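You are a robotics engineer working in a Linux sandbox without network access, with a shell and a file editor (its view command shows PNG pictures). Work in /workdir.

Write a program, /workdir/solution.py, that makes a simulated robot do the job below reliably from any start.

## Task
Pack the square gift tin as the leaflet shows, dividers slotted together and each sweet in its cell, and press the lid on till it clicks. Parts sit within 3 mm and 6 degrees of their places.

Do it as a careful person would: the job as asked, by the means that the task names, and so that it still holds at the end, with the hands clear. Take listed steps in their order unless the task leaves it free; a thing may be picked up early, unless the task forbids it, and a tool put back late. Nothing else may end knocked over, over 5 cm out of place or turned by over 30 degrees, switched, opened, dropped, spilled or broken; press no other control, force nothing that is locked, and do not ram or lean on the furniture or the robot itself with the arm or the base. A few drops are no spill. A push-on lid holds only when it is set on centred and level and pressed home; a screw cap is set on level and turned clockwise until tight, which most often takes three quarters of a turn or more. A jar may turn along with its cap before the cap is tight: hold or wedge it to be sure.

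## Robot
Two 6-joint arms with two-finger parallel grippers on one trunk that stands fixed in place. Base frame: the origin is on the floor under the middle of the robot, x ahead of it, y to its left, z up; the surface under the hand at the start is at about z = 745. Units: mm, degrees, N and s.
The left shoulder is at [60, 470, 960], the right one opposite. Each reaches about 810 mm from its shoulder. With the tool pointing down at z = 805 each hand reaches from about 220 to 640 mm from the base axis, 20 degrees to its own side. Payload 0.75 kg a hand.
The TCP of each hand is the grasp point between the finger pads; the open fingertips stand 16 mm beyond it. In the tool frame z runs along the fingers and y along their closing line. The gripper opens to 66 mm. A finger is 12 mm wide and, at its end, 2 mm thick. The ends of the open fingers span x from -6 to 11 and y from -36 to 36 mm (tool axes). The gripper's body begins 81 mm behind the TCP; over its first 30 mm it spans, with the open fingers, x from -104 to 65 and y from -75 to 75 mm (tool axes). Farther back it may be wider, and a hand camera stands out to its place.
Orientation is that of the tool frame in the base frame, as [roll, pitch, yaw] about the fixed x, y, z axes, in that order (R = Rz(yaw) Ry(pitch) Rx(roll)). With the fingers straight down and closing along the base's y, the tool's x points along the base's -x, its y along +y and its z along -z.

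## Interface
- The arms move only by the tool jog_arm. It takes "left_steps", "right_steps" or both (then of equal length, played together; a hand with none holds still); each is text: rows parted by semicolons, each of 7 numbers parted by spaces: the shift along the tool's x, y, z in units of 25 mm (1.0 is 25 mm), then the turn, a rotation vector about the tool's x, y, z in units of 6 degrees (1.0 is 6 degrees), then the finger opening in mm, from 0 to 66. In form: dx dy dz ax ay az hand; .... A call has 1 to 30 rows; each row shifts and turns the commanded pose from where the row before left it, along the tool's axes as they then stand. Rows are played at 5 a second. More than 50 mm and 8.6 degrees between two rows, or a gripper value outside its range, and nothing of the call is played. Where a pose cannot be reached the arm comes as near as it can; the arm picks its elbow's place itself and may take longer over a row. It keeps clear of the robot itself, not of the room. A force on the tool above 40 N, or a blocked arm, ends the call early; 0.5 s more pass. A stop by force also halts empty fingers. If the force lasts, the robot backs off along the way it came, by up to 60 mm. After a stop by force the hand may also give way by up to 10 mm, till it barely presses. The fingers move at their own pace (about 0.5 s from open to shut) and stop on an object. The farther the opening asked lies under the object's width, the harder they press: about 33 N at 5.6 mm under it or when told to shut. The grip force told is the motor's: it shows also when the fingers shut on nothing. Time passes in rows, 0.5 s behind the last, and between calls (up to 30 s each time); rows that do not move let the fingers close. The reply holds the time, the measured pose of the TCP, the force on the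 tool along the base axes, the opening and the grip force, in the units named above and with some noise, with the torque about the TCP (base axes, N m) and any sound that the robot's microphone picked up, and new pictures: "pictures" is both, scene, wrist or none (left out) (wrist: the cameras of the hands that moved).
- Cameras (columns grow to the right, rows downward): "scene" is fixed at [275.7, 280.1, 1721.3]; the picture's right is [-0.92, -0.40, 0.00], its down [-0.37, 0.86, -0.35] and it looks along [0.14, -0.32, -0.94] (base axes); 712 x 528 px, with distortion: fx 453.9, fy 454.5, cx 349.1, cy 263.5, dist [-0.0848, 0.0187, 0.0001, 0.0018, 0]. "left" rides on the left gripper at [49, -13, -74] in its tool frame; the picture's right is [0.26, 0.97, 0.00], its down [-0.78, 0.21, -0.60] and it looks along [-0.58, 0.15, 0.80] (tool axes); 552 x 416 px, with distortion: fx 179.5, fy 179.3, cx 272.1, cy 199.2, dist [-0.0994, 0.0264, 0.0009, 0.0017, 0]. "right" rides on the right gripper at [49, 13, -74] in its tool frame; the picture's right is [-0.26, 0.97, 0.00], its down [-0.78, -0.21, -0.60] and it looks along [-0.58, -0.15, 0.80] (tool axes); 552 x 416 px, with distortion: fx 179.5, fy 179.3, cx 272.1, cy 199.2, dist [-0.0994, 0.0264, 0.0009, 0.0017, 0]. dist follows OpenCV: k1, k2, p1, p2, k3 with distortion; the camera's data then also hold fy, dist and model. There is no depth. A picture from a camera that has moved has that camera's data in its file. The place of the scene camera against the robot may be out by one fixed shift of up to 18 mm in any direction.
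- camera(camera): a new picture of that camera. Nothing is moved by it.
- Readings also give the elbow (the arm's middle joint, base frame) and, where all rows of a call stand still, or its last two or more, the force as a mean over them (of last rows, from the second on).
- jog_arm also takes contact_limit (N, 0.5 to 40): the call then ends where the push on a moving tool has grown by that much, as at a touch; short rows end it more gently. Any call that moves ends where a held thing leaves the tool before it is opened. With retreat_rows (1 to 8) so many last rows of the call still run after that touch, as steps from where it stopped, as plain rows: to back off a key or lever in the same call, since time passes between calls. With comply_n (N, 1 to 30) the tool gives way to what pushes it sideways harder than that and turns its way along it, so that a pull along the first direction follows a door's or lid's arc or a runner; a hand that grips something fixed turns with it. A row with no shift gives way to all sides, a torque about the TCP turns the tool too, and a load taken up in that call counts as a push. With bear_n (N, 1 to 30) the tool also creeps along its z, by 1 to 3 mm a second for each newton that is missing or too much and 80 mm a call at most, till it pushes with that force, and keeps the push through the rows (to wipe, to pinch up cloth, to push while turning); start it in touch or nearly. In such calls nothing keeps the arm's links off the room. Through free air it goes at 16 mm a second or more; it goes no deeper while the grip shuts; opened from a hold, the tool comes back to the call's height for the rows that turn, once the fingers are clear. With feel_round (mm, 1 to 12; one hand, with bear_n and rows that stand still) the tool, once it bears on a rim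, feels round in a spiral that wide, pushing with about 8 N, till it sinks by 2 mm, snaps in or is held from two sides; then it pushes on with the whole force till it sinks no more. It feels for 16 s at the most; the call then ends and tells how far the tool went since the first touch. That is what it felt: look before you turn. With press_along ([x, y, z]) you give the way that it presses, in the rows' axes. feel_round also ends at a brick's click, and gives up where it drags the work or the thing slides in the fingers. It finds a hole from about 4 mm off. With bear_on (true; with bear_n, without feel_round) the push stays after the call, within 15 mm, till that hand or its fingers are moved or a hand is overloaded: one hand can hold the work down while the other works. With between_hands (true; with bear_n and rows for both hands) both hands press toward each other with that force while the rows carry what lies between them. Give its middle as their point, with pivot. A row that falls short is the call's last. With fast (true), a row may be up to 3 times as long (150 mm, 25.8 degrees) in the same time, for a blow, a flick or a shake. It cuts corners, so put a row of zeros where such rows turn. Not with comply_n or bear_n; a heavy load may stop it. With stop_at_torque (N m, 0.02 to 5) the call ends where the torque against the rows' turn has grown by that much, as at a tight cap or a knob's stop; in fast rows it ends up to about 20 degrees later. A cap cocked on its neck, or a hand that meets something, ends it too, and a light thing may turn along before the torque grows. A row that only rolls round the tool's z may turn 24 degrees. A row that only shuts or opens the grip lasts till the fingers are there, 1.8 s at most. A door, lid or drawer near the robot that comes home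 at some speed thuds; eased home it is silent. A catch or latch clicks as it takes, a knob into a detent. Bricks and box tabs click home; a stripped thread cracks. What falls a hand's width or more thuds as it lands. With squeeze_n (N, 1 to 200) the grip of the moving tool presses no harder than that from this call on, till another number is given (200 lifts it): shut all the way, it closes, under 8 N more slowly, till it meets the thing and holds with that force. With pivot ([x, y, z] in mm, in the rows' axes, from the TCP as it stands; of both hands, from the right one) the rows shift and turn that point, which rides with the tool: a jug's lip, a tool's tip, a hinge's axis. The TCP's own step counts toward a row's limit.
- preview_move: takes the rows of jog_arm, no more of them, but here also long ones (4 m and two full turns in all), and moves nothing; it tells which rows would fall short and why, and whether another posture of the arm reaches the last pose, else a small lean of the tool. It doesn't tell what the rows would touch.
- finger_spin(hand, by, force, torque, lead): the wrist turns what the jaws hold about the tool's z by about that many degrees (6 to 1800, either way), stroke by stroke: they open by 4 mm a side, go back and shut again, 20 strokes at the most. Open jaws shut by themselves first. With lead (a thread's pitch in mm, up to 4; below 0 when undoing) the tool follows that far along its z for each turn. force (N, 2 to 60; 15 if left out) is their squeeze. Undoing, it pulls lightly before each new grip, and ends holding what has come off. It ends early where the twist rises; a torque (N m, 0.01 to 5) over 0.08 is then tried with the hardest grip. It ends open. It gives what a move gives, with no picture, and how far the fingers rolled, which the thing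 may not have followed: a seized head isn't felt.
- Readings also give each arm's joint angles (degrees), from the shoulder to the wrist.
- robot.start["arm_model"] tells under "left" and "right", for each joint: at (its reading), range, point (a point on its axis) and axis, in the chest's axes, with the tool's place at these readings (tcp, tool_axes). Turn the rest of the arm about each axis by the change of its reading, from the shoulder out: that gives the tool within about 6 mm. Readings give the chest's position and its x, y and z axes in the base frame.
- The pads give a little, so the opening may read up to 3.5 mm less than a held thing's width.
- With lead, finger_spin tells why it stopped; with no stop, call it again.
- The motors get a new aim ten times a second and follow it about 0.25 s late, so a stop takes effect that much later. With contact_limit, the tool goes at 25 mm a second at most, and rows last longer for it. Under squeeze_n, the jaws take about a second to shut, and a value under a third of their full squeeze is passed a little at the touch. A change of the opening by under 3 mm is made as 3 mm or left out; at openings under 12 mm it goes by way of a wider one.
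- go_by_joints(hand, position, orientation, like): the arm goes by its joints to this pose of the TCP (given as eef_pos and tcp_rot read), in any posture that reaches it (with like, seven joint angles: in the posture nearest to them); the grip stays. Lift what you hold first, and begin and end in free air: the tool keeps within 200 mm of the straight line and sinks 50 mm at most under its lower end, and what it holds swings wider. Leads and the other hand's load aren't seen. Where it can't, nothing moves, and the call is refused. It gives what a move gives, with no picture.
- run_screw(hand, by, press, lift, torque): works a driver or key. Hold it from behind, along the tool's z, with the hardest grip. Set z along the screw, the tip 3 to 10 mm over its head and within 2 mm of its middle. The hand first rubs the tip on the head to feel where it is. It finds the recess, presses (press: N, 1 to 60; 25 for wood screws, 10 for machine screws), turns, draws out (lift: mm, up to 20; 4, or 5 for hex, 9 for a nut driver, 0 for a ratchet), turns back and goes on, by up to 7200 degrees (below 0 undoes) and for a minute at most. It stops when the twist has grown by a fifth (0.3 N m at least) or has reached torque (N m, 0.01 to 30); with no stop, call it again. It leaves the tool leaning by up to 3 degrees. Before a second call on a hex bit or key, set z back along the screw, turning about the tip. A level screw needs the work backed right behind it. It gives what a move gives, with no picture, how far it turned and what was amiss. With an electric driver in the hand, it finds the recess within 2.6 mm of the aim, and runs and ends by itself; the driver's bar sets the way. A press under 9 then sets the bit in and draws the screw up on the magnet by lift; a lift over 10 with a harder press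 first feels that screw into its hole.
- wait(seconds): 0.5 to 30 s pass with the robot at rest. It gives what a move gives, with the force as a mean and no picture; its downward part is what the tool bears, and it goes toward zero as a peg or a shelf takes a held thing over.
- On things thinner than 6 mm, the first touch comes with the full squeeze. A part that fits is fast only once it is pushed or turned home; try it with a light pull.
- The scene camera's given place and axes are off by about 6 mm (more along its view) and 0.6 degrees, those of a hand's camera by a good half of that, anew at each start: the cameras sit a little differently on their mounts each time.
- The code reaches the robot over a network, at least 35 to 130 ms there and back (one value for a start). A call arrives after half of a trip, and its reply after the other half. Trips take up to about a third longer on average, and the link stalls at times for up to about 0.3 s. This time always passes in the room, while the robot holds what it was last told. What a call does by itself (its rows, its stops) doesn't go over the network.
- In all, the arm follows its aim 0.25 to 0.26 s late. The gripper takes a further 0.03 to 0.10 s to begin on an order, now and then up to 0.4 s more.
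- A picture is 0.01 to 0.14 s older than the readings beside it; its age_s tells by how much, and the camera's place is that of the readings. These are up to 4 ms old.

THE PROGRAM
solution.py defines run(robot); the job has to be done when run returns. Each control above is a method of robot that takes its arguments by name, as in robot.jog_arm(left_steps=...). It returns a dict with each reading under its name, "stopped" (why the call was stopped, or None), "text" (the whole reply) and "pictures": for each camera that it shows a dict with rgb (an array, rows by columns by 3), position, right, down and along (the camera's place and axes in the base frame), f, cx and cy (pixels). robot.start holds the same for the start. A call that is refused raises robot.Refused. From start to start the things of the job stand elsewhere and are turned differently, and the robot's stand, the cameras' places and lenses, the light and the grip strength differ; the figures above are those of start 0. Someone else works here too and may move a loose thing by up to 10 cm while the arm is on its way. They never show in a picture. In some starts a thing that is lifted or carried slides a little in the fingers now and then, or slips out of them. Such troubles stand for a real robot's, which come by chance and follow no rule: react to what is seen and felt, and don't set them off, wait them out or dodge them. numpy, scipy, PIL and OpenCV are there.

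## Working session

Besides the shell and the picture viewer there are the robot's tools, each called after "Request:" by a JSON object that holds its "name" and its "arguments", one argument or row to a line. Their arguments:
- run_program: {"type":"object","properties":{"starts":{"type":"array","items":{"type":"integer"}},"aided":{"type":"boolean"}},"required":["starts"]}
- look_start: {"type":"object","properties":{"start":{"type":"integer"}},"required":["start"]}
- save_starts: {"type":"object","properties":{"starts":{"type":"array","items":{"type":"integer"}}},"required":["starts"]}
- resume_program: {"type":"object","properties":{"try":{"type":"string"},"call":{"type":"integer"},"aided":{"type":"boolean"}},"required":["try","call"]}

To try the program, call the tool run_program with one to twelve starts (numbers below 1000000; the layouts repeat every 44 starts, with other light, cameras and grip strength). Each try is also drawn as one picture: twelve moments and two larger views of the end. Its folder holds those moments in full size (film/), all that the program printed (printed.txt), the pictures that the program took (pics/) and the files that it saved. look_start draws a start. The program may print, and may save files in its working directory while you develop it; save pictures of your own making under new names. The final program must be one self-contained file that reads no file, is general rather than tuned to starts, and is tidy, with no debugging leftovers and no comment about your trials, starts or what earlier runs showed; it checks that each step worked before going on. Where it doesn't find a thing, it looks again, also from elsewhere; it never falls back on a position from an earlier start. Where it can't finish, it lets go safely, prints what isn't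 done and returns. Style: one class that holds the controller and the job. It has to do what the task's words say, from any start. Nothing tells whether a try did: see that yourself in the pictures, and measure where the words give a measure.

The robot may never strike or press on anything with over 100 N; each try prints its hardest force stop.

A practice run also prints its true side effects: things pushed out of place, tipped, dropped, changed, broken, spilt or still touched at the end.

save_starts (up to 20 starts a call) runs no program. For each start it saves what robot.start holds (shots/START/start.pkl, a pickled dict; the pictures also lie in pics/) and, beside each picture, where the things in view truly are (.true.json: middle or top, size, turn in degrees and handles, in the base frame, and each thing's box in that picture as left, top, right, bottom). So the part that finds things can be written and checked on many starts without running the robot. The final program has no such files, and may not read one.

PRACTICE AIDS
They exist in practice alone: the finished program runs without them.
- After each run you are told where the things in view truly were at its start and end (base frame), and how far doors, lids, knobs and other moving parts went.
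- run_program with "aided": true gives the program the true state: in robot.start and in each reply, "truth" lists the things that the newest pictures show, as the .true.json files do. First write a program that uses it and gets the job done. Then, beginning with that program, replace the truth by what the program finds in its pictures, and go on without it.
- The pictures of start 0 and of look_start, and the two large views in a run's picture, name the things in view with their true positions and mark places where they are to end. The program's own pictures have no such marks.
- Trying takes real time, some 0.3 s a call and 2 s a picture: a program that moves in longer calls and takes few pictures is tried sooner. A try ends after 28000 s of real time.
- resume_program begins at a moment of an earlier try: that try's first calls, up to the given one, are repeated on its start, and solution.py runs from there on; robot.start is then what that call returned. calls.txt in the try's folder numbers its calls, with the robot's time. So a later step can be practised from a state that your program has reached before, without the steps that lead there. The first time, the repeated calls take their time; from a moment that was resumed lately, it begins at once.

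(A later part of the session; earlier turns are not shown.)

Request:
{"name": "run_program", "arguments": {
  "starts": [220,222,223,224,225,227,228,229,230,232,233,234]
}}

```text
start 220: the program ran to its end; ended at 1304 s after 741 calls; force stops 0; side effects: none; picture: runs/044_start220/film.png
truly, at the start (base frame, mm): square gift tin middle [523.0, 2.0, 772.0], turned -34.0 degrees; card divider middle [297.0, 256.0, 767.0], turned -70.0 degrees; card divider middle [334.0, 270.0, 767.0], turned -70.0 degrees; card divider middle [372.0, 284.0, 767.0], turned -70.0 degrees; card divider middle [410.0, 298.0, 767.0], turned -70.0 degrees; pecan fudge square middle [360.0, -211.0, 762.0], turned -101.0 degrees; pecan fudge square middle [417.0, -307.0, 762.0], turned -94.0 degrees; pecan fudge square middle [488.0, -220.0, 762.0], turned -87.0 degrees; pecan fudge square middle [479.0, -340.0, 762.0], turned -101.0 degrees; snowball cookie middle [355.0, -270.0, 765.0], turned -94.0 degrees; snowball cookie middle [422.0, -243.0, 765.0], turned -87.0 degrees; snowball cookie middle [483.0, -280.0, 765.0], turned -101.0 degrees; snowball cookie middle [544.0, -317.0, 765.0], turned -94.0 degrees; blondie square middle [351.0, -330.0, 758.0], turned -87.0 degrees; blondie square middle [549.0, -253.0, 758.0], turned -101.0 degrees; square tin lid middle [564.0, 267.0, 767.0], turned -93.0 degrees
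truly, at the end (base frame, mm): square gift tin middle [340.0, 3.0, 772.0], turned -1.0 degrees; square tin lid middle [340.0, 3.0, 808.0], turned -91.0 degrees; green gumdrop middle [362.0, 556.0, 770.0], turned -90.0 degrees; lollipop middle [482.0, 562.0, 781.0], turned -90.0 degrees; red gumdrop middle [422.0, 556.0, 770.0], turned -90.0 degrees; yellow gumdrop middle [392.0, 604.0, 770.0], turned -90.0 degrees; divider holder middle [352.0, 277.0, 753.0], turned -70.0 degrees; lollipop middle [547.0, 562.0, 781.0], turned -90.0 degrees; oblong serving dish middle [451.0, -278.0, 750.0], turned -94.0 degrees; candy board middle [462.0, 580.0, 754.0], turned -90.0 degrees; peppermint stick middle [514.0, 605.0, 768.0], turned -90.0 degrees; green tree cookie middle [402.0, 700.0, 788.0], turned -90.0 degrees; green tree cookie middle [452.0, 700.0, 788.0], turned -90.0 degrees; white tree cookie middle [502.0, 700.0, 796.0], turned -90.0 degrees; short slotted holder middle [477.0, 700.0, 753.0], turned -90.0 degrees; white tree cookie middle [552.0, 700.0, 796.0], turned -90.0 degrees
Trying again: the blondie is not where it was.
The tin is packed and its lid has clicked.

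start 222: the program ran to its end; ended at 1579 s after 885 calls; force stops 0; side effects: none; picture: runs/044_start222/film.png
truly, at the start (base frame, mm): square gift tin middle [470.0, 125.0, 772.0], turned -92.0 degrees; card divider middle [346.0, 358.0, 767.0], turned -106.0 degrees; card divider middle [385.0, 347.0, 767.0], turned -106.0 degrees; card divider middle [423.0, 336.0, 767.0], turned -106.0 degrees; card divider middle [461.0, 324.0, 767.0], turned -106.0 degrees; pecan fudge square middle [330.0, -105.0, 762.0], turned -78.0 degrees; pecan fudge square middle [420.0, -172.0, 762.0], turned -71.0 degrees; pecan fudge square middle [452.0, -64.0, 762.0], turned -64.0 degrees; pecan fudge square middle [490.0, -178.0, 762.0], turned -78.0 degrees; snowball cookie middle [350.0, -162.0, 765.0], turned -71.0 degrees; snowball cookie middle [400.0, -111.0, 765.0], turned -64.0 degrees; snowball cookie middle [471.0, -121.0, 765.0], turned -78.0 degrees; snowball cookie middle [542.0, -131.0, 765.0], turned -71.0 degrees; blondie square middle [369.0, -219.0, 758.0], turned -64.0 degrees; blondie square middle [521.0, -71.0, 758.0], turned -78.0 degrees; square tin lid middle [698.0, 427.0, 767.0], turned -160.0 degrees
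truly, at the end (base frame, mm): square gift tin middle [333.0, 96.0, 772.0], turned -89.0 degrees; square tin lid middle [333.0, 96.0, 808.0], turned -179.0 degrees; divider holder middle [403.0, 342.0, 753.0], turned -107.0 degrees; green gumdrop middle [362.0, 656.0, 770.0], turned -90.0 degrees; lollipop middle [482.0, 662.0, 781.0], turned -90.0 degrees; red gumdrop middle [422.0, 656.0, 770.0], turned -90.0 degrees; lollipop middle [547.0, 662.0, 781.0], turned -90.0 degrees; yellow gumdrop middle [392.0, 704.0, 770.0], turned -90.0 degrees; candy board middle [462.0, 680.0, 754.0], turned -90.0 degrees; peppermint stick middle [514.0, 705.0, 768.0], turned -90.0 degrees; oblong serving dish middle [441.0, -132.0, 750.0], turned -71.0 degrees; green tree cookie middle [402.0, 800.0, 788.0], turned -90.0 degrees; green tree cookie middle [452.0, 800.0, 788.0], turned -90.0 degrees
The tin is packed and its lid has clicked.

start 223: the program ran to its end; ended at 1210 s after 682 calls; force stops 0; side effects: none; picture: runs/044_start223/film.png
truly, at the start (base frame, mm): square gift tin middle [491.0, 98.0, 772.0], turned 36.0 degrees; card divider middle [335.0, 415.0, 767.0], turned -119.0 degrees; card divider middle [370.0, 396.0, 767.0], turned -119.0 degrees; card divider middle [405.0, 376.0, 767.0], turned -119.0 degrees; card divider middle [440.0, 357.0, 767.0], turned -119.0 degrees; pecan fudge square middle [373.0, -200.0, 762.0], turned -79.0 degrees; pecan fudge square middle [463.0, -267.0, 762.0], turned -72.0 degrees; pecan fudge square middle [495.0, -160.0, 762.0], turned -65.0 degrees; pecan fudge square middle [532.0, -274.0, 762.0], turned -79.0 degrees; snowball cookie middle [392.0, -257.0, 765.0], turned -72.0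 degrees; snowball cookie middle [443.0, -206.0, 765.0], turned -65.0 degrees; snowball cookie middle [514.0, -217.0, 765.0], turned -79.0 degrees; snowball cookie middle [584.0, -228.0, 765.0], turned -72.0 degrees; blondie square middle [410.0, -314.0, 758.0], turned -65.0 degrees; blondie square middle [565.0, -167.0, 758.0], turned -79.0 degrees; square tin lid middle [656.0, 379.0, 767.0], turned 165.0 degrees
truly, at the end (base frame, mm): square gift tin middle [329.0, -1.0, 772.0], turned 1.0 degrees; square tin lid middle [329.0, -1.0, 808.0], turned 91.0 degrees; divider holder middle [386.0, 386.0, 753.0], turned -119.0 degrees; green gumdrop middle [362.0, 606.0, 770.0], turned -90.0 degrees; lollipop middle [482.0, 612.0, 781.0], turned -90.0 degrees; red gumdrop middle [422.0, 606.0, 770.0], turned -90.0 degrees; yellow gumdrop middle [392.0, 654.0, 770.0], turned -90.0 degrees; lollipop middle [547.0, 612.0, 781.0], turned -90.0 degrees; candy board middle [462.0, 630.0, 754.0], turned -90.0 degrees; oblong serving dish middle [483.0, -227.0, 750.0], turned -72.0 degrees; peppermint stick middle [514.0, 655.0, 768.0], turned -90.0 degrees; green tree cookie middle [402.0, 750.0, 788.0], turned -90.0 degrees; green tree cookie middle [452.0, 750.0, 788.0], turned -90.0 degrees; white tree cookie middle [502.0, 750.0, 796.0], turned -90.0 degrees; short slotted holder middle [477.0, 750.0, 753.0], turned -90.0 degrees; white tree cookie middle [552.0, 750.0, 796.0], turned -90.0 degrees
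The tin is packed and its lid has clicked.

start 224: the program ran to its end; ended at 3577 s after 2167 calls; force stops 0; side effects: none; picture: runs/044_start224/film.png
truly, at the start (base frame, mm): square gift tin middle [474.0, 56.0, 772.0], turned 1.0 degrees; card divider middle [402.0, 268.0, 767.0], turned -80.0 degrees; card divider middle [441.0, 275.0, 767.0], turned -80.0 degrees; card divider middle [481.0, 282.0, 767.0], turned -80.0 degrees; card divider middle [520.0, 289.0, 767.0], turned -80.0 degrees; pecan fudge square middle [449.0, -123.0, 762.0], turned -112.0 degrees; pecan fudge square middle [487.0, -228.0, 762.0], turned -105.0 degrees; pecan fudge square middle [572.0, -156.0, 762.0], turned -98.0 degrees; pecan fudge square middle [541.0, -272.0, 762.0], turned -112.0 degrees; snowball cookie middle [433.0, -181.0, 765.0], turned -105.0 degrees; snowball cookie middle [503.0, -167.0, 765.0], turned -98.0 degrees; snowball cookie middle [557.0, -214.0, 765.0], turned -112.0 degrees; snowball cookie middle [610.0, -262.0, 765.0], turned -105.0 degrees; blondie square middle [418.0, -239.0, 758.0], turned -98.0 degrees; blondie square middle [627.0, -200.0, 758.0], turned -112.0 degrees; square tin lid middle [661.0, 310.0, 767.0], turned -93.0 degrees
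truly, at the end (base frame, mm): square gift tin middle [399.0, 27.0, 772.0], turned -9.0 degrees; square tin lid middle [399.0, 27.0, 808.0], turned -99.0 degrees; green gumdrop middle [462.0, 556.0, 770.0], turned -90.0 degrees; divider holder middle [458.0, 279.0, 753.0], turned -81.0 degrees; red gumdrop middle [522.0, 556.0, 770.0], turned -90.0 degrees; yellow gumdrop middle [492.0, 604.0, 770.0], turned -90.0 degrees; lollipop middle [582.0, 562.0, 781.0], turned -90.0 degrees; candy board middle [562.0, 580.0, 754.0], turned -90.0 degrees; lollipop middle [647.0, 562.0, 781.0], turned -90.0 degrees; green tree cookie middle [502.0, 700.0, 788.0], turned -90.0 degrees; oblong serving dish middle [526.0, -206.0, 750.0], turned -105.0 degrees; peppermint stick middle [614.0, 605.0, 768.0], turned -90.0 degrees; green tree cookie middle [552.0, 700.0, 788.0], turned -90.0 degrees; white tree cookie middle [602.0, 700.0, 796.0], turned -90.0 degrees; short slotted holder middle [577.0, 700.0, 753.0], turned -90.0 degrees
Trying again: the fudge is not where it was.
Trying again: the left arm's move ended early (stopped in row 10 (left hand): the held thing left the tool; the commanded pose is now the measured one).
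Trying again: no fitting snowball is within reach.
Trying again: the snowball does not come to sit in its place.
Trying again: the right arm's move ended early (stopped in row 5 (right hand): the held thing left the tool; the commanded pose is now the measured one).
Trying again: the left arm's move ended early (stopped in row 10 (left hand): the held thing left the tool; the commanded pose is now the measured one).
The tin is packed and its lid has clicked.

start 225: the program ran to its end; ended at 1319 s after 731 calls; force stops 0; side effects: none; picture: runs/044_start225/film.png
truly, at the start (base frame, mm): square gift tin middle [454.0, 76.0, 772.0], turned -14.0 degrees; card divider middle [281.0, 309.0, 767.0], turned -84.0 degrees; card divider middle [320.0, 314.0, 767.0], turned -84.0 degrees; card divider middle [360.0, 318.0, 767.0], turned -84.0 degrees; card divider middle [400.0, 323.0, 767.0], turned -84.0 degrees; pecan fudge square middle [407.0, -132.0, 762.0], turned -111.0 degrees; pecan fudge square middle [447.0, -237.0, 762.0], turned -104.0 degrees; pecan fudge square middle [531.0, -163.0, 762.0], turned -97.0 degrees; pecan fudge square middle [502.0, -280.0, 762.0], turned -111.0 degrees; snowball cookie middle [393.0, -191.0, 765.0], turned -104.0 degrees; snowball cookie middle [462.0, -175.0, 765.0], turned -97.0 degrees; snowball cookie middle [517.0, -221.0, 765.0], turned -111.0 degrees; snowball cookie middle [571.0, -268.0, 765.0], turned -104.0 degrees; blondie square middle [378.0, -249.0, 758.0], turned -97.0 degrees; blondie square middle [587.0, -206.0, 758.0], turned -111.0 degrees; square tin lid middle [550.0, 316.0, 767.0], turned -90.0 degrees
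truly, at the end (base frame, mm): square gift tin middle [343.0, 41.0, 772.0], turned 1.0 degrees; square tin lid middle [343.0, 41.0, 808.0], turned -89.0 degrees; divider holder middle [337.0, 316.0, 753.0], turned -83.0 degrees; green gumdrop middle [362.0, 606.0, 770.0], turned -90.0 degrees; lollipop middle [482.0, 612.0, 781.0], turned -90.0 degrees; red gumdrop middle [422.0, 606.0, 770.0], turned -90.0 degrees; yellow gumdrop middle [392.0, 654.0, 770.0], turned -90.0 degrees; lollipop middle [547.0, 612.0, 781.0], turned -90.0 degrees; candy board middle [462.0, 630.0, 754.0], turned -90.0 degrees; oblong serving dish middle [486.0, -214.0, 750.0], turned -104.0 degrees; peppermint stick middle [514.0, 655.0, 768.0], turned -90.0 degrees; green tree cookie middle [402.0, 750.0, 788.0], turned -90.0 degrees; green tree cookie middle [452.0, 750.0, 788.0], turned -90.0 degrees; white tree cookie middle [502.0, 750.0, 796.0], turned -90.0 degrees; short slotted holder middle [477.0, 750.0, 753.0], turned -90.0 degrees; white tree cookie middle [552.0, 750.0, 796.0], turned -90.0 degrees
The tin is packed and its lid has clicked.

start 227: the program ran to its end; ended at 1328 s after 758 calls; force stops 0; side effects: none; picture: runs/044_start227/film.png
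truly, at the start (base frame, mm): square gift tin middle [522.0, 40.0, 772.0], turned -80.0 degrees; card divider middle [312.0, 281.0, 767.0], turned -101.0 degrees; card divider middle [351.0, 273.0, 767.0], turned -101.0 degrees; card divider middle [390.0, 266.0, 767.0], turned -101.0 degrees; card divider middle [429.0, 258.0, 767.0], turned -101.0 degrees; pecan fudge square middle [397.0, -217.0, 762.0], turned -94.0 degrees; pecan fudge square middle [465.0, -306.0, 762.0], turned -87.0 degrees; pecan fudge square middle [525.0, -212.0, 762.0], turned -80.0 degrees; pecan fudge square middle [530.0, -332.0, 762.0], turned -94.0 degrees; snowball cookie middle [400.0, -277.0, 765.0], turned -87.0 degrees; snowball cookie middle [462.0, -242.0, 765.0], turned -80.0 degrees; snowball cookie middle [528.0, -272.0, 765.0], turned -94.0 degrees; snowball cookie middle [593.0, -301.0, 765.0], turned -87.0 degrees; blondie square middle [402.0, -337.0, 758.0], turned -80.0 degrees; blondie square middle [590.0, -237.0, 758.0], turned -94.0 degrees; square tin lid middle [595.0, 323.0, 767.0], turned -80.0 degrees
truly, at the end (base frame, mm): square gift tin middle [327.0, 3.0, 772.0], turned -87.0 degrees; square tin lid middle [327.0, 3.0, 808.0], turned -87.0 degrees; green gumdrop middle [362.0, 556.0, 770.0], turned -90.0 degrees; lollipop middle [482.0, 562.0, 781.0], turned -90.0 degrees; red gumdrop middle [422.0, 556.0, 770.0], turned -90.0 degrees; yellow gumdrop middle [392.0, 604.0, 770.0], turned -90.0 degrees; divider holder middle [369.0, 270.0, 753.0], turned -101.0 degrees; lollipop middle [547.0, 562.0, 781.0], turned -90.0 degrees; candy board middle [462.0, 580.0, 754.0], turned -90.0 degrees; oblong serving dish middle [496.0, -273.0, 750.0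], turned -87.0 degrees; peppermint stick middle [514.0, 605.0, 768.0], turned -90.0 degrees; green tree cookie middle [402.0, 700.0, 788.0], turned -90.0 degrees; green tree cookie middle [452.0, 700.0, 788.0], turned -90.0 degrees; white tree cookie middle [502.0, 700.0, 796.0], turned -90.0 degrees; short slotted holder middle [477.0, 700.0, 753.0], turned -90.0 degrees; white tree cookie middle [552.0, 700.0, 796.0], turned -90.0 degrees
Trying again: the fudge is not where it was.
The tin is packed and its lid has clicked.

start 228: the program ran to its end; ended at 1308 s after 740 calls; force stops 0; side effects: none; picture: runs/044_start228/film.png
truly, at the start (base frame, mm): square gift tin middle [504.0, 65.0, 772.0], turned -84.0 degrees; card divider middle [306.0, 340.0, 767.0], turned -101.0 degrees; card divider middle [345.0, 333.0, 767.0], turned -101.0 degrees; card divider middle [384.0, 325.0, 767.0], turned -101.0 degrees; card divider middle [424.0, 318.0, 767.0], turned -101.0 degrees; pecan fudge square middle [402.0, -165.0, 762.0], turned -106.0 degrees; pecan fudge square middle [451.0, -266.0, 762.0], turned -99.0 degrees; pecan fudge square middle [528.0, -184.0, 762.0], turned -92.0 degrees; pecan fudge square middle [510.0, -303.0, 762.0], turned -106.0 degrees; snowball cookie middle [393.0, -225.0, 765.0], turned -99.0 degrees; snowball cookie middle [461.0, -202.0, 765.0], turned -92.0 degrees; snowball cookie middle [519.0, -244.0, 765.0], turned -106.0 degrees; snowball cookie middle [578.0, -285.0, 765.0], turned -99.0 degrees; blondie square middle [384.0, -284.0, 758.0], turned -92.0 degrees; blondie square middle [587.0, -221.0, 758.0], turned -106.0 degrees; square tin lid middle [645.0, 407.0, 767.0], turned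 -90.0 degrees
truly, at the end (base frame, mm): square gift tin middle [330.0, 10.0, 772.0], turned -88.0 degrees; square tin lid middle [330.0, 10.0, 808.0], turned -178.0 degrees; divider holder middle [362.0, 329.0, 753.0], turned -101.0 degrees; green gumdrop middle [362.0, 606.0, 770.0], turned -90.0 degrees; lollipop middle [482.0, 612.0, 781.0], turned -90.0 degrees; red gumdrop middle [422.0, 606.0, 770.0], turned -90.0 degrees; yellow gumdrop middle [392.0, 654.0, 770.0], turned -90.0 degrees; lollipop middle [547.0, 612.0, 781.0], turned -90.0 degrees; candy board middle [462.0, 630.0, 754.0], turned -90.0 degrees; oblong serving dish middle [488.0, -239.0, 750.0], turned -99.0 degrees; peppermint stick middle [514.0, 655.0, 768.0], turned -90.0 degrees; green tree cookie middle [402.0, 750.0, 788.0], turned -90.0 degrees; green tree cookie middle [452.0, 750.0, 788.0], turned -90.0 degrees; white tree cookie middle [502.0, 750.0, 796.0], turned -90.0 degrees; short slotted holder middle [477.0, 750.0, 753.0], turned -90.0 degrees; white tree cookie middle [552.0, 750.0, 796.0], turned -90.0 degrees
The tin is packed and its lid has clicked.

start 229: the program ran to its end; ended at 1258 s after 712 calls; force stops 0; side effects: none; picture: runs/044_start229/film.png
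truly, at the start (base frame, mm): square gift tin middle [427.0, -123.0, 772.0], turned -91.0 degrees; card divider middle [288.0, 194.0, 767.0], turned -87.0 degrees; card divider middle [327.0, 196.0, 767.0], turned -87.0 degrees; card divider middle [367.0, 198.0, 767.0], turned -87.0 degrees; card divider middle [407.0, 200.0, 767.0], turned -87.0 degrees; pecan fudge square middle [410.0, -321.0, 762.0], turned -92.0 degrees; pecan fudge square middle [481.0, -407.0, 762.0], turned -85.0 degrees; pecan fudge square middle [537.0, -310.0, 762.0], turned -78.0 degrees; pecan fudge square middle [548.0, -429.0, 762.0], turned -92.0 degrees; snowball cookie middle [415.0, -381.0, 765.0], turned -85.0 degrees; snowball cookie middle [476.0, -343.0, 765.0], turned -78.0 degrees; snowball cookie middle [542.0, -370.0, 765.0], turned -92.0 degrees; snowball cookie middle [609.0, -396.0, 765.0], turned -85.0 degrees; blondie square middle [420.0, -440.0, 758.0], turned -78.0 degrees; blondie square middle [603.0, -332.0, 758.0], turned -92.0 degrees; square tin lid middle [543.0, 118.0, 767.0], turned -88.0 degrees
truly, at the end (base frame, mm): square gift tin middle [330.0, -18.0, 772.0], turned -91.0 degrees; square tin lid middle [330.0, -18.0, 808.0], turned -91.0 degrees; green gumdrop middle [362.0, 456.0, 770.0], turned -90.0 degrees; lollipop middle [482.0, 462.0, 781.0], turned -90.0 degrees; red gumdrop middle [422.0, 456.0, 770.0], turned -90.0 degrees; yellow gumdrop middle [392.0, 504.0, 770.0], turned -90.0 degrees; candy board middle [462.0, 480.0, 754.0], turned -90.0 degrees; lollipop middle [547.0, 462.0, 781.0], turned -90.0 degrees; green tree cookie middle [402.0, 600.0, 788.0], turned -90.0 degrees; peppermint stick middle [514.0, 505.0, 768.0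], turned -90.0 degrees; green tree cookie middle [452.0, 600.0, 788.0], turned -90.0 degrees; oblong serving dish middle [511.0, -372.0, 750.0], turned -85.0 degrees; white tree cookie middle [502.0, 600.0, 796.0], turned -90.0 degrees; short slotted holder middle [477.0, 600.0, 753.0], turned -90.0 degrees; white tree cookie middle [552.0, 600.0, 796.0], turned -90.0 degrees; divider holder middle [346.0, 198.0, 753.0], turned -87.0 degrees
The tin is packed and its lid has clicked.

start 230: the program ran to its end; ended at 1438 s after 832 calls; force stops 0; side effects: none; picture: runs/044_start230/film.png
truly, at the start (base frame, mm): square gift tin middle [550.0, 34.0, 772.0], turned -63.0 degrees; card divider middle [396.0, 319.0, 767.0], turned -93.0 degrees; card divider middle [435.0, 317.0, 767.0], turned -93.0 degrees; card divider middle [475.0, 314.0, 767.0], turned -93.0 degrees; card divider middle [515.0, 312.0, 767.0], turned -93.0 degrees; pecan fudge square middle [485.0, -197.0, 762.0], turned -94.0 degrees; pecan fudge square middle [553.0, -286.0, 762.0], turned -87.0 degrees; pecan fudge square middle [613.0, -191.0, 762.0], turned -80.0 degrees; pecan fudge square middle [618.0, -311.0, 762.0], turned -94.0 degrees; snowball cookie middle [488.0, -257.0, 765.0], turned -87.0 degrees; snowball cookie middle [550.0, -222.0, 765.0], turned -80.0 degrees; snowball cookie middle [615.0, -251.0, 765.0], turned -94.0 degrees; snowball cookie middle [681.0, -280.0, 765.0], turned -87.0 degrees; blondie square middle [490.0, -317.0, 758.0], turned -80.0 degrees; blondie square middle [678.0, -216.0, 758.0], turned -94.0 degrees; square tin lid middle [650.0, 330.0, 767.0], turned -94.0 degrees
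truly, at the end (base frame, mm): square gift tin middle [418.0, 35.0, 772.0], turned -90.0 degrees; square tin lid middle [418.0, 35.0, 808.0], turned -90.0 degrees; green gumdrop middle [462.0, 556.0, 770.0], turned -90.0 degrees; divider holder middle [454.0, 316.0, 753.0], turned -93.0 degrees; red gumdrop middle [522.0, 556.0, 770.0], turned -90.0 degrees; yellow gumdrop middle [492.0, 604.0, 770.0], turned -90.0 degrees; lollipop middle [582.0, 562.0, 781.0], turned -90.0 degrees; candy board middle [562.0, 580.0, 754.0], turned -90.0 degrees; lollipop middle [647.0, 562.0, 781.0], turned -90.0 degrees; green tree cookie middle [502.0, 700.0, 788.0], turned -90.0 degrees; peppermint stick middle [614.0, 605.0, 768.0], turned -90.0 degrees; oblong serving dish middle [583.0, -253.0, 750.0], turned -87.0 degrees; green tree cookie middle [552.0, 700.0, 788.0], turned -90.0 degrees; white tree cookie middle [602.0, 700.0, 796.0], turned -90.0 degrees; short slotted holder middle [577.0, 700.0, 753.0], turned -90.0 degrees
Trying again: the fudge is not where it was.
The tin is packed and its lid has clicked.

start 232: the program ran to its end; ended at 1370 s after 780 calls; force stops 0; side effects: none; picture: runs/044_start232/film.png
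truly, at the start (base frame, mm): square gift tin middle [526.0, 68.0, 772.0], turned -143.0 degrees; card divider middle [403.0, 377.0, 767.0], turned -88.0 degrees; card divider middle [443.0, 379.0, 767.0], turned -88.0 degrees; card divider middle [483.0, 381.0, 767.0], turned -88.0 degrees; card divider middle [523.0, 382.0, 767.0], turned -88.0 degrees; pecan fudge square middle [430.0, -149.0, 762.0], turned -102.0 degrees; pecan fudge square middle [486.0, -246.0, 762.0], turned -95.0 degrees; pecan fudge square middle [558.0, -160.0, 762.0], turned -88.0 degrees; pecan fudge square middle [548.0, -279.0, 762.0], turned -102.0 degrees; snowball cookie middle [425.0, -209.0, 765.0], turned -95.0 degrees; snowball cookie middle [492.0, -182.0, 765.0], turned -88.0 degrees; snowball cookie middle [553.0, -220.0, 765.0], turned -102.0 degrees; snowball cookie middle [614.0, -257.0, 765.0], turned -95.0 degrees; blondie square middle [420.0, -268.0, 758.0], turned -88.0 degrees; blondie square middle [619.0, -193.0, 758.0], turned -102.0 degrees; square tin lid middle [707.0, 373.0, 767.0], turned 78.0 degrees
truly, at the end (base frame, mm): square gift tin middle [414.0, 31.0, 772.0], turned -177.0 degrees; square tin lid middle [414.0, 31.0, 808.0], turned 3.0 degrees; divider holder middle [459.0, 380.0, 753.0], turned -88.0 degrees; green gumdrop middle [462.0, 606.0, 770.0], turned -90.0 degrees; red gumdrop middle [522.0, 606.0, 770.0], turned -90.0 degrees; lollipop middle [582.0, 612.0, 781.0], turned -90.0 degrees; yellow gumdrop middle [492.0, 654.0, 770.0], turned -90.0 degrees; oblong serving dish middle [521.0, -217.0, 750.0], turned -95.0 degrees; candy board middle [562.0, 630.0, 754.0], turned -90.0 degrees; lollipop middle [647.0, 612.0, 781.0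], turned -90.0 degrees; peppermint stick middle [614.0, 655.0, 768.0], turned -90.0 degrees; green tree cookie middle [502.0, 750.0, 788.0], turned -90.0 degrees; green tree cookie middle [552.0, 750.0, 788.0], turned -90.0 degrees
The tin is packed and its lid has clicked.

start 233: the program ran to its end; ended at 811 s after 356 calls; force stops 0; side effects: none; picture: runs/044_start233/film.png
truly, at the start (base frame, mm): square gift tin middle [405.0, 129.0, 772.0], turned -32.0 degrees; card divider middle [287.0, 413.0, 767.0], turned -96.0 degrees; card divider middle [327.0, 409.0, 767.0], turned -96.0 degrees; card divider middle [366.0, 405.0, 767.0], turned -96.0 degrees; card divider middle [406.0, 400.0, 767.0], turned -96.0 degrees; pecan fudge square middle [380.0, -76.0, 762.0], turned -120.0 degrees; pecan fudge square middle [404.0, -185.0, 762.0], turned -113.0 degrees; pecan fudge square middle [498.0, -125.0, 762.0], turned -106.0 degrees; pecan fudge square middle [452.0, -236.0, 762.0], turned -120.0 degrees; snowball cookie middle [357.0, -131.0, 765.0], turned -113.0 degrees; snowball cookie middle [428.0, -126.0, 765.0], turned -106.0 degrees; snowball cookie middle [475.0, -180.0, 765.0], turned -120.0 degrees; snowball cookie middle [522.0, -234.0, 765.0], turned -113.0 degrees; blondie square middle [334.0, -186.0, 758.0], turned -106.0 degrees; blondie square middle [546.0, -175.0, 758.0], turned -120.0 degrees; square tin lid middle [564.0, 390.0, 767.0], turned -83.0 degrees
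truly, at the end (base frame, mm): square gift tin middle [335.0, 92.0, 772.0], turned 1.0 degrees; card divider middle [287.0, 413.0, 767.0], turned -96.0 degrees; card divider middle [334.0, 121.0, 763.0], turned 1.0 degrees; card divider middle [367.0, 405.0, 767.0], turned -96.0 degrees; card divider middle [406.0, 400.0, 767.0], turned -96.0 degrees; pecan fudge square middle [380.0, -76.0, 762.0], turned -120.0 degrees; pecan fudge square middle [404.0, -185.0, 762.0], turned -113.0 degrees; pecan fudge square middle [498.0, -125.0, 762.0], turned -106.0 degrees; pecan fudge square middle [452.0, -236.0, 762.0], turned -120.0 degrees; snowball cookie middle [357.0, -131.0, 765.0], turned -113.0 degrees; snowball cookie middle [428.0, -126.0, 765.0], turned -106.0 degrees; snowball cookie middle [475.0, -180.0, 765.0], turned -120.0 degrees; snowball cookie middle [522.0, -234.0, 765.0], turned -113.0 degrees; blondie square middle [334.0, -186.0, 758.0], turned -106.0 degrees; blondie square middle [546.0, -175.0, 758.0], turned -120.0 degrees; square tin lid middle [564.0, 390.0, 767.0], turned -83.0 degrees
Trying again: no fitting card is within reach.
Trying again: no fitting card is within reach.
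Trying again: no fitting card is within reach.
Trying again: no fitting card is within reach.
Trying again: no fitting card is within reach.
Trying again: no fitting card is within reach.
Not done: card, card, card, blondie, blondie, fudge, fudge, fudge, fudge, snowball, snowball, snowball, snowball, lid (no fitting card is within reach).

start 234: the program ran to its end; ended at 1222 s after 667 calls; force stops 0; side effects: none; picture: runs/044_start234/film.png
truly, at the start (base frame, mm): square gift tin middle [487.0, 45.0, 772.0], turned 17.0 degrees; card divider middle [297.0, 326.0, 767.0], turned -109.0 degrees; card divider middle [335.0, 313.0, 767.0], turned -109.0 degrees; card divider middle [373.0, 300.0, 767.0], turned -109.0 degrees; card divider middle [411.0, 287.0, 767.0], turned -109.0 degrees; pecan fudge square middle [372.0, -170.0, 762.0], turned -113.0 degrees; pecan fudge square middle [409.0, -275.0, 762.0], turned -106.0 degrees; pecan fudge square middle [495.0, -204.0, 762.0], turned -99.0 degrees; pecan fudge square middle [463.0, -320.0, 762.0], turned -113.0 degrees; snowball cookie middle [356.0, -227.0, 765.0], turned -106.0 degrees; snowball cookie middle [426.0, -214.0, 765.0], turned -99.0 degrees; snowball cookie middle [479.0, -262.0, 765.0], turned -113.0 degrees; snowball cookie middle [532.0, -310.0, 765.0], turned -106.0 degrees; blondie square middle [340.0, -285.0, 758.0], turned -99.0 degrees; blondie square middle [549.0, -248.0, 758.0], turned -113.0 degrees; square tin lid middle [591.0, 370.0, 767.0], turned 21.0 degrees
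truly, at the end (base frame, mm): square gift tin middle [305.0, 13.0, 772.0], turned 2.0 degrees; square tin lid middle [305.0, 13.0, 808.0], turned 2.0 degrees; lollipop middle [432.0, 562.0, 781.0], turned -90.0 degrees; red gumdrop middle [372.0, 556.0, 770.0], turned -90.0 degrees; green gumdrop middle [312.0, 556.0, 770.0], turned -90.0 degrees; lollipop middle [497.0, 562.0, 781.0], turned -90.0 degrees; divider holder middle [354.0, 306.0, 753.0], turned -109.0 degrees; yellow gumdrop middle [342.0, 604.0, 770.0], turned -90.0 degrees; candy board middle [412.0, 580.0, 754.0], turned -90.0 degrees; peppermint stick middle [464.0, 605.0, 768.0], turned -90.0 degrees; oblong serving dish middle [448.0, -253.0, 750.0], turned -106.0 degrees; green tree cookie middle [402.0, 700.0, 788.0], turned -90.0 degrees; white tree cookie middle [452.0, 700.0, 796.0], turned -90.0 degrees; short slotted holder middle [427.0, 700.0, 753.0], turned -90.0 degrees; white tree cookie middle [502.0, 700.0, 796.0], turned -90.0 degrees
The tin is packed and its lid has clicked.
```

```bash
cd /workdir && ls runs | tail -30 && wc -l src/*.py solution.py
```

```text
042_start195
042_start196
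042_start202
042_start210
042_start211
042_start216
043_start164
043_start165
043_start166
043_start167
043_start168
043_start169
043_start170
043_start171
043_start172
043_start173
043_start174
043_start175
044_start220
044_start222
044_start223
044_start224
044_start225
044_start227
044_start228
044_start229
044_start230
044_start232
044_start233
044_start234
   206 src/a_geo.py
   417 src/b_vis.py
   282 src/c_plan.py
   155 src/d_ctl.py
   234 src/e_see.py
   227 src/f_hand.py
   216 src/g_job.py
     4 src/y_run.py
    78 src/z_dev.py
  1741 solution.py
  3560 total
```

```bash
cd /workdir && cat chk.py && ls runs/044_start233 runs/044_start233/pics | head -100 && cat runs/044_start233/printed.txt
```

```text
# python chk.py RUNPREFIX : measures the packed tin from the last review's saved pictures (no truth needed)
from vt import *
exec(''.join(open('src/%s.py'%n).read() for n in ('a_geo','b_vis','c_plan','d_ctl','e_see','f_hand','g_job')))
import glob,os
ims=[]
for run in sorted(glob.glob('runs/%s*'%sys.argv[1]),key=lambda r:int(r.split('start')[1])):
    P=sorted(glob.glob(run+'/pics/*_[lr]*t.png'),key=lambda p:int(os.path.basename(p).split('_')[0]))
    i=''.join(os.path.basename(p).split('_')[1][0] for p in P).rfind('rrrrllll'); views=[]; tins=[]
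    j=TinPacker.__new__(TinPacker); j.loose=[]; j.arms={}; j.packed=STEPS[:-1]; j.tin=None
    for p in P[i:i+8]:
        v=make_view({**json.load(open(p[:-3]+'json')),'rgb':cv2.imread(p)[:,:,::-1]}); s=1 if 'left' in p else -1
        M=shift(49,-13*s,-74); M[:3,:3]=Rotation.from_matrix(np.array([[.26*s,.97,0],[-.78,.21*s,-.6],[-.58,.15*s,.8]]).T).as_matrix()
        v.hands=gripper(v.pose@inverse(M),44)
        G=[g for _,g in find('tin',v,(280,520,-160,200),2)]+tins[-1:]
        f=max((fit('tin',g,[v],(10,10,8,3,3,4),20,j.contents(g)) for g in G),key=lambda f:f.count*f.share)
        f=fit('tin',f.pose,[v],(5,5,5,2,2,2),6,j.contents(f.pose))
        if f.share>.6: tins.append(turned_like(f.pose,tins[0],90) if tins else f.pose); views.append(v)
    j.tin=level(tins[0],TABLE)
    for v,t in zip(views,tins): v.pose=j.tin@inverse(t)@v.pose
    ev=sum(guide_evidence(v,j.tin)-guide_evidence(v,j.tin@turn('z',90)) for v in views)
    if ev<0: j.tin=j.tin@turn('z',90)
    out=[]; wd=wa=0
    for k,pl in STEPS[:-1]:
        j.packed=[e for e in STEPS[:-1] if e[1] is not pl]
        s=j.measure(k,j.tin@pl,views,(.3,1,5,2,2,.5),14,.3) if k=='card' else j.measure_in_cell(k,j.tin@pl,views)
        if not s: out.append(k[0]+'???'); wd=99; continue
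        o=j.offset(k,pl,s.pose); mid=carry(twist(o),(0,0,SIZE[k][2]/2))-(0,0,SIZE[k][2]/2); mid[2]=max(mid[2],0)
        a=0 if k=='snowball' else abs(wrap(yaw_of(s.pose)-yaw_of(j.tin),180)) if k=='fudge' else np.linalg.norm(o[3:])
        out.append('%s%.1f/%.0f'%(k[0],np.linalg.norm(mid),a)); wd=max(wd,np.linalg.norm(mid)); wa=max(wa,a)
    print(run.split('start')[1],'views',len(views),'guides %.0f'%abs(ev),'WORST %.1f mm %.1f deg'%(wd,wa),'|',' '.join(out) if len(sys.argv)>2 else '',flush=True)
    v=min(views,key=lambda v:apart(v.pose,j.tin))
    ims.append(label(rect(v,j.tin@shift(z=26),(-125,125),(-125,125),1.4,0),run.split('start')[1]))
cv2.imwrite('v/a.png',mont(ims,4))
runs/044_start233:
calls.txt
film
film.png
pics
printed.txt
solution.py

runs/044_start233/pics:
000_left.json
000_left.png
000_right.json
000_right.png
000_scene.json
000_scene.png
001_left.json
001_left.png
002_right.json
002_right.png
008_scene.json
008_scene.png
011_left.json
011_left.png
016_right.json
016_right.png
021_right.json
021_right.png
024_right.json
024_right.png
027_right.json
027_right.png
034_left.json
034_left.png
038_left.json
038_left.png
041_left.json
041_left.png
045_left.json
045_left.png
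049_left.json
049_left.png
052_left.json
052_left.png
057_right.json
057_right.png
059_right.json
059_right.png
062_right.json
062_right.png
066_right.json
066_right.png
070_left.json
070_left.png
072_left.json
072_left.png
075_left.json
075_left.png
077_left.json
077_left.png
080_left.json
080_left.png
082_left.json
082_left.png
085_left.json
085_left.png
087_left.json
087_left.png
090_left.json
090_left.png
092_left.json
092_left.png
095_left.json
095_left.png
099_left.json
099_left.png
103_left.json
103_left.png
113_right.json
113_right.png
116_right.json
116_right.png
119_right.json
119_right.png
124_left.json
124_left.png
128_left.json
128_left.png
132_left.json
132_left.png
137_left.json
137_left.png
140_left.json
140_left.png
143_left.json
143_left.png
146_right.json
146_right.png
149_right.json
149_right.png
151_right.json
Trying again: no fitting card is within reach.
Trying again: no fitting card is within reach.
Trying again: no fitting card is within reach.
Trying again: no fitting card is within reach.
Trying again: no fitting card is within reach.
Trying again: no fitting card is within reach.
Not done: card, card, card, blondie, blondie, fudge, fudge, fudge, fudge, snowball, snowball, snowball, snowball, lid (no fitting card is within reach).
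```

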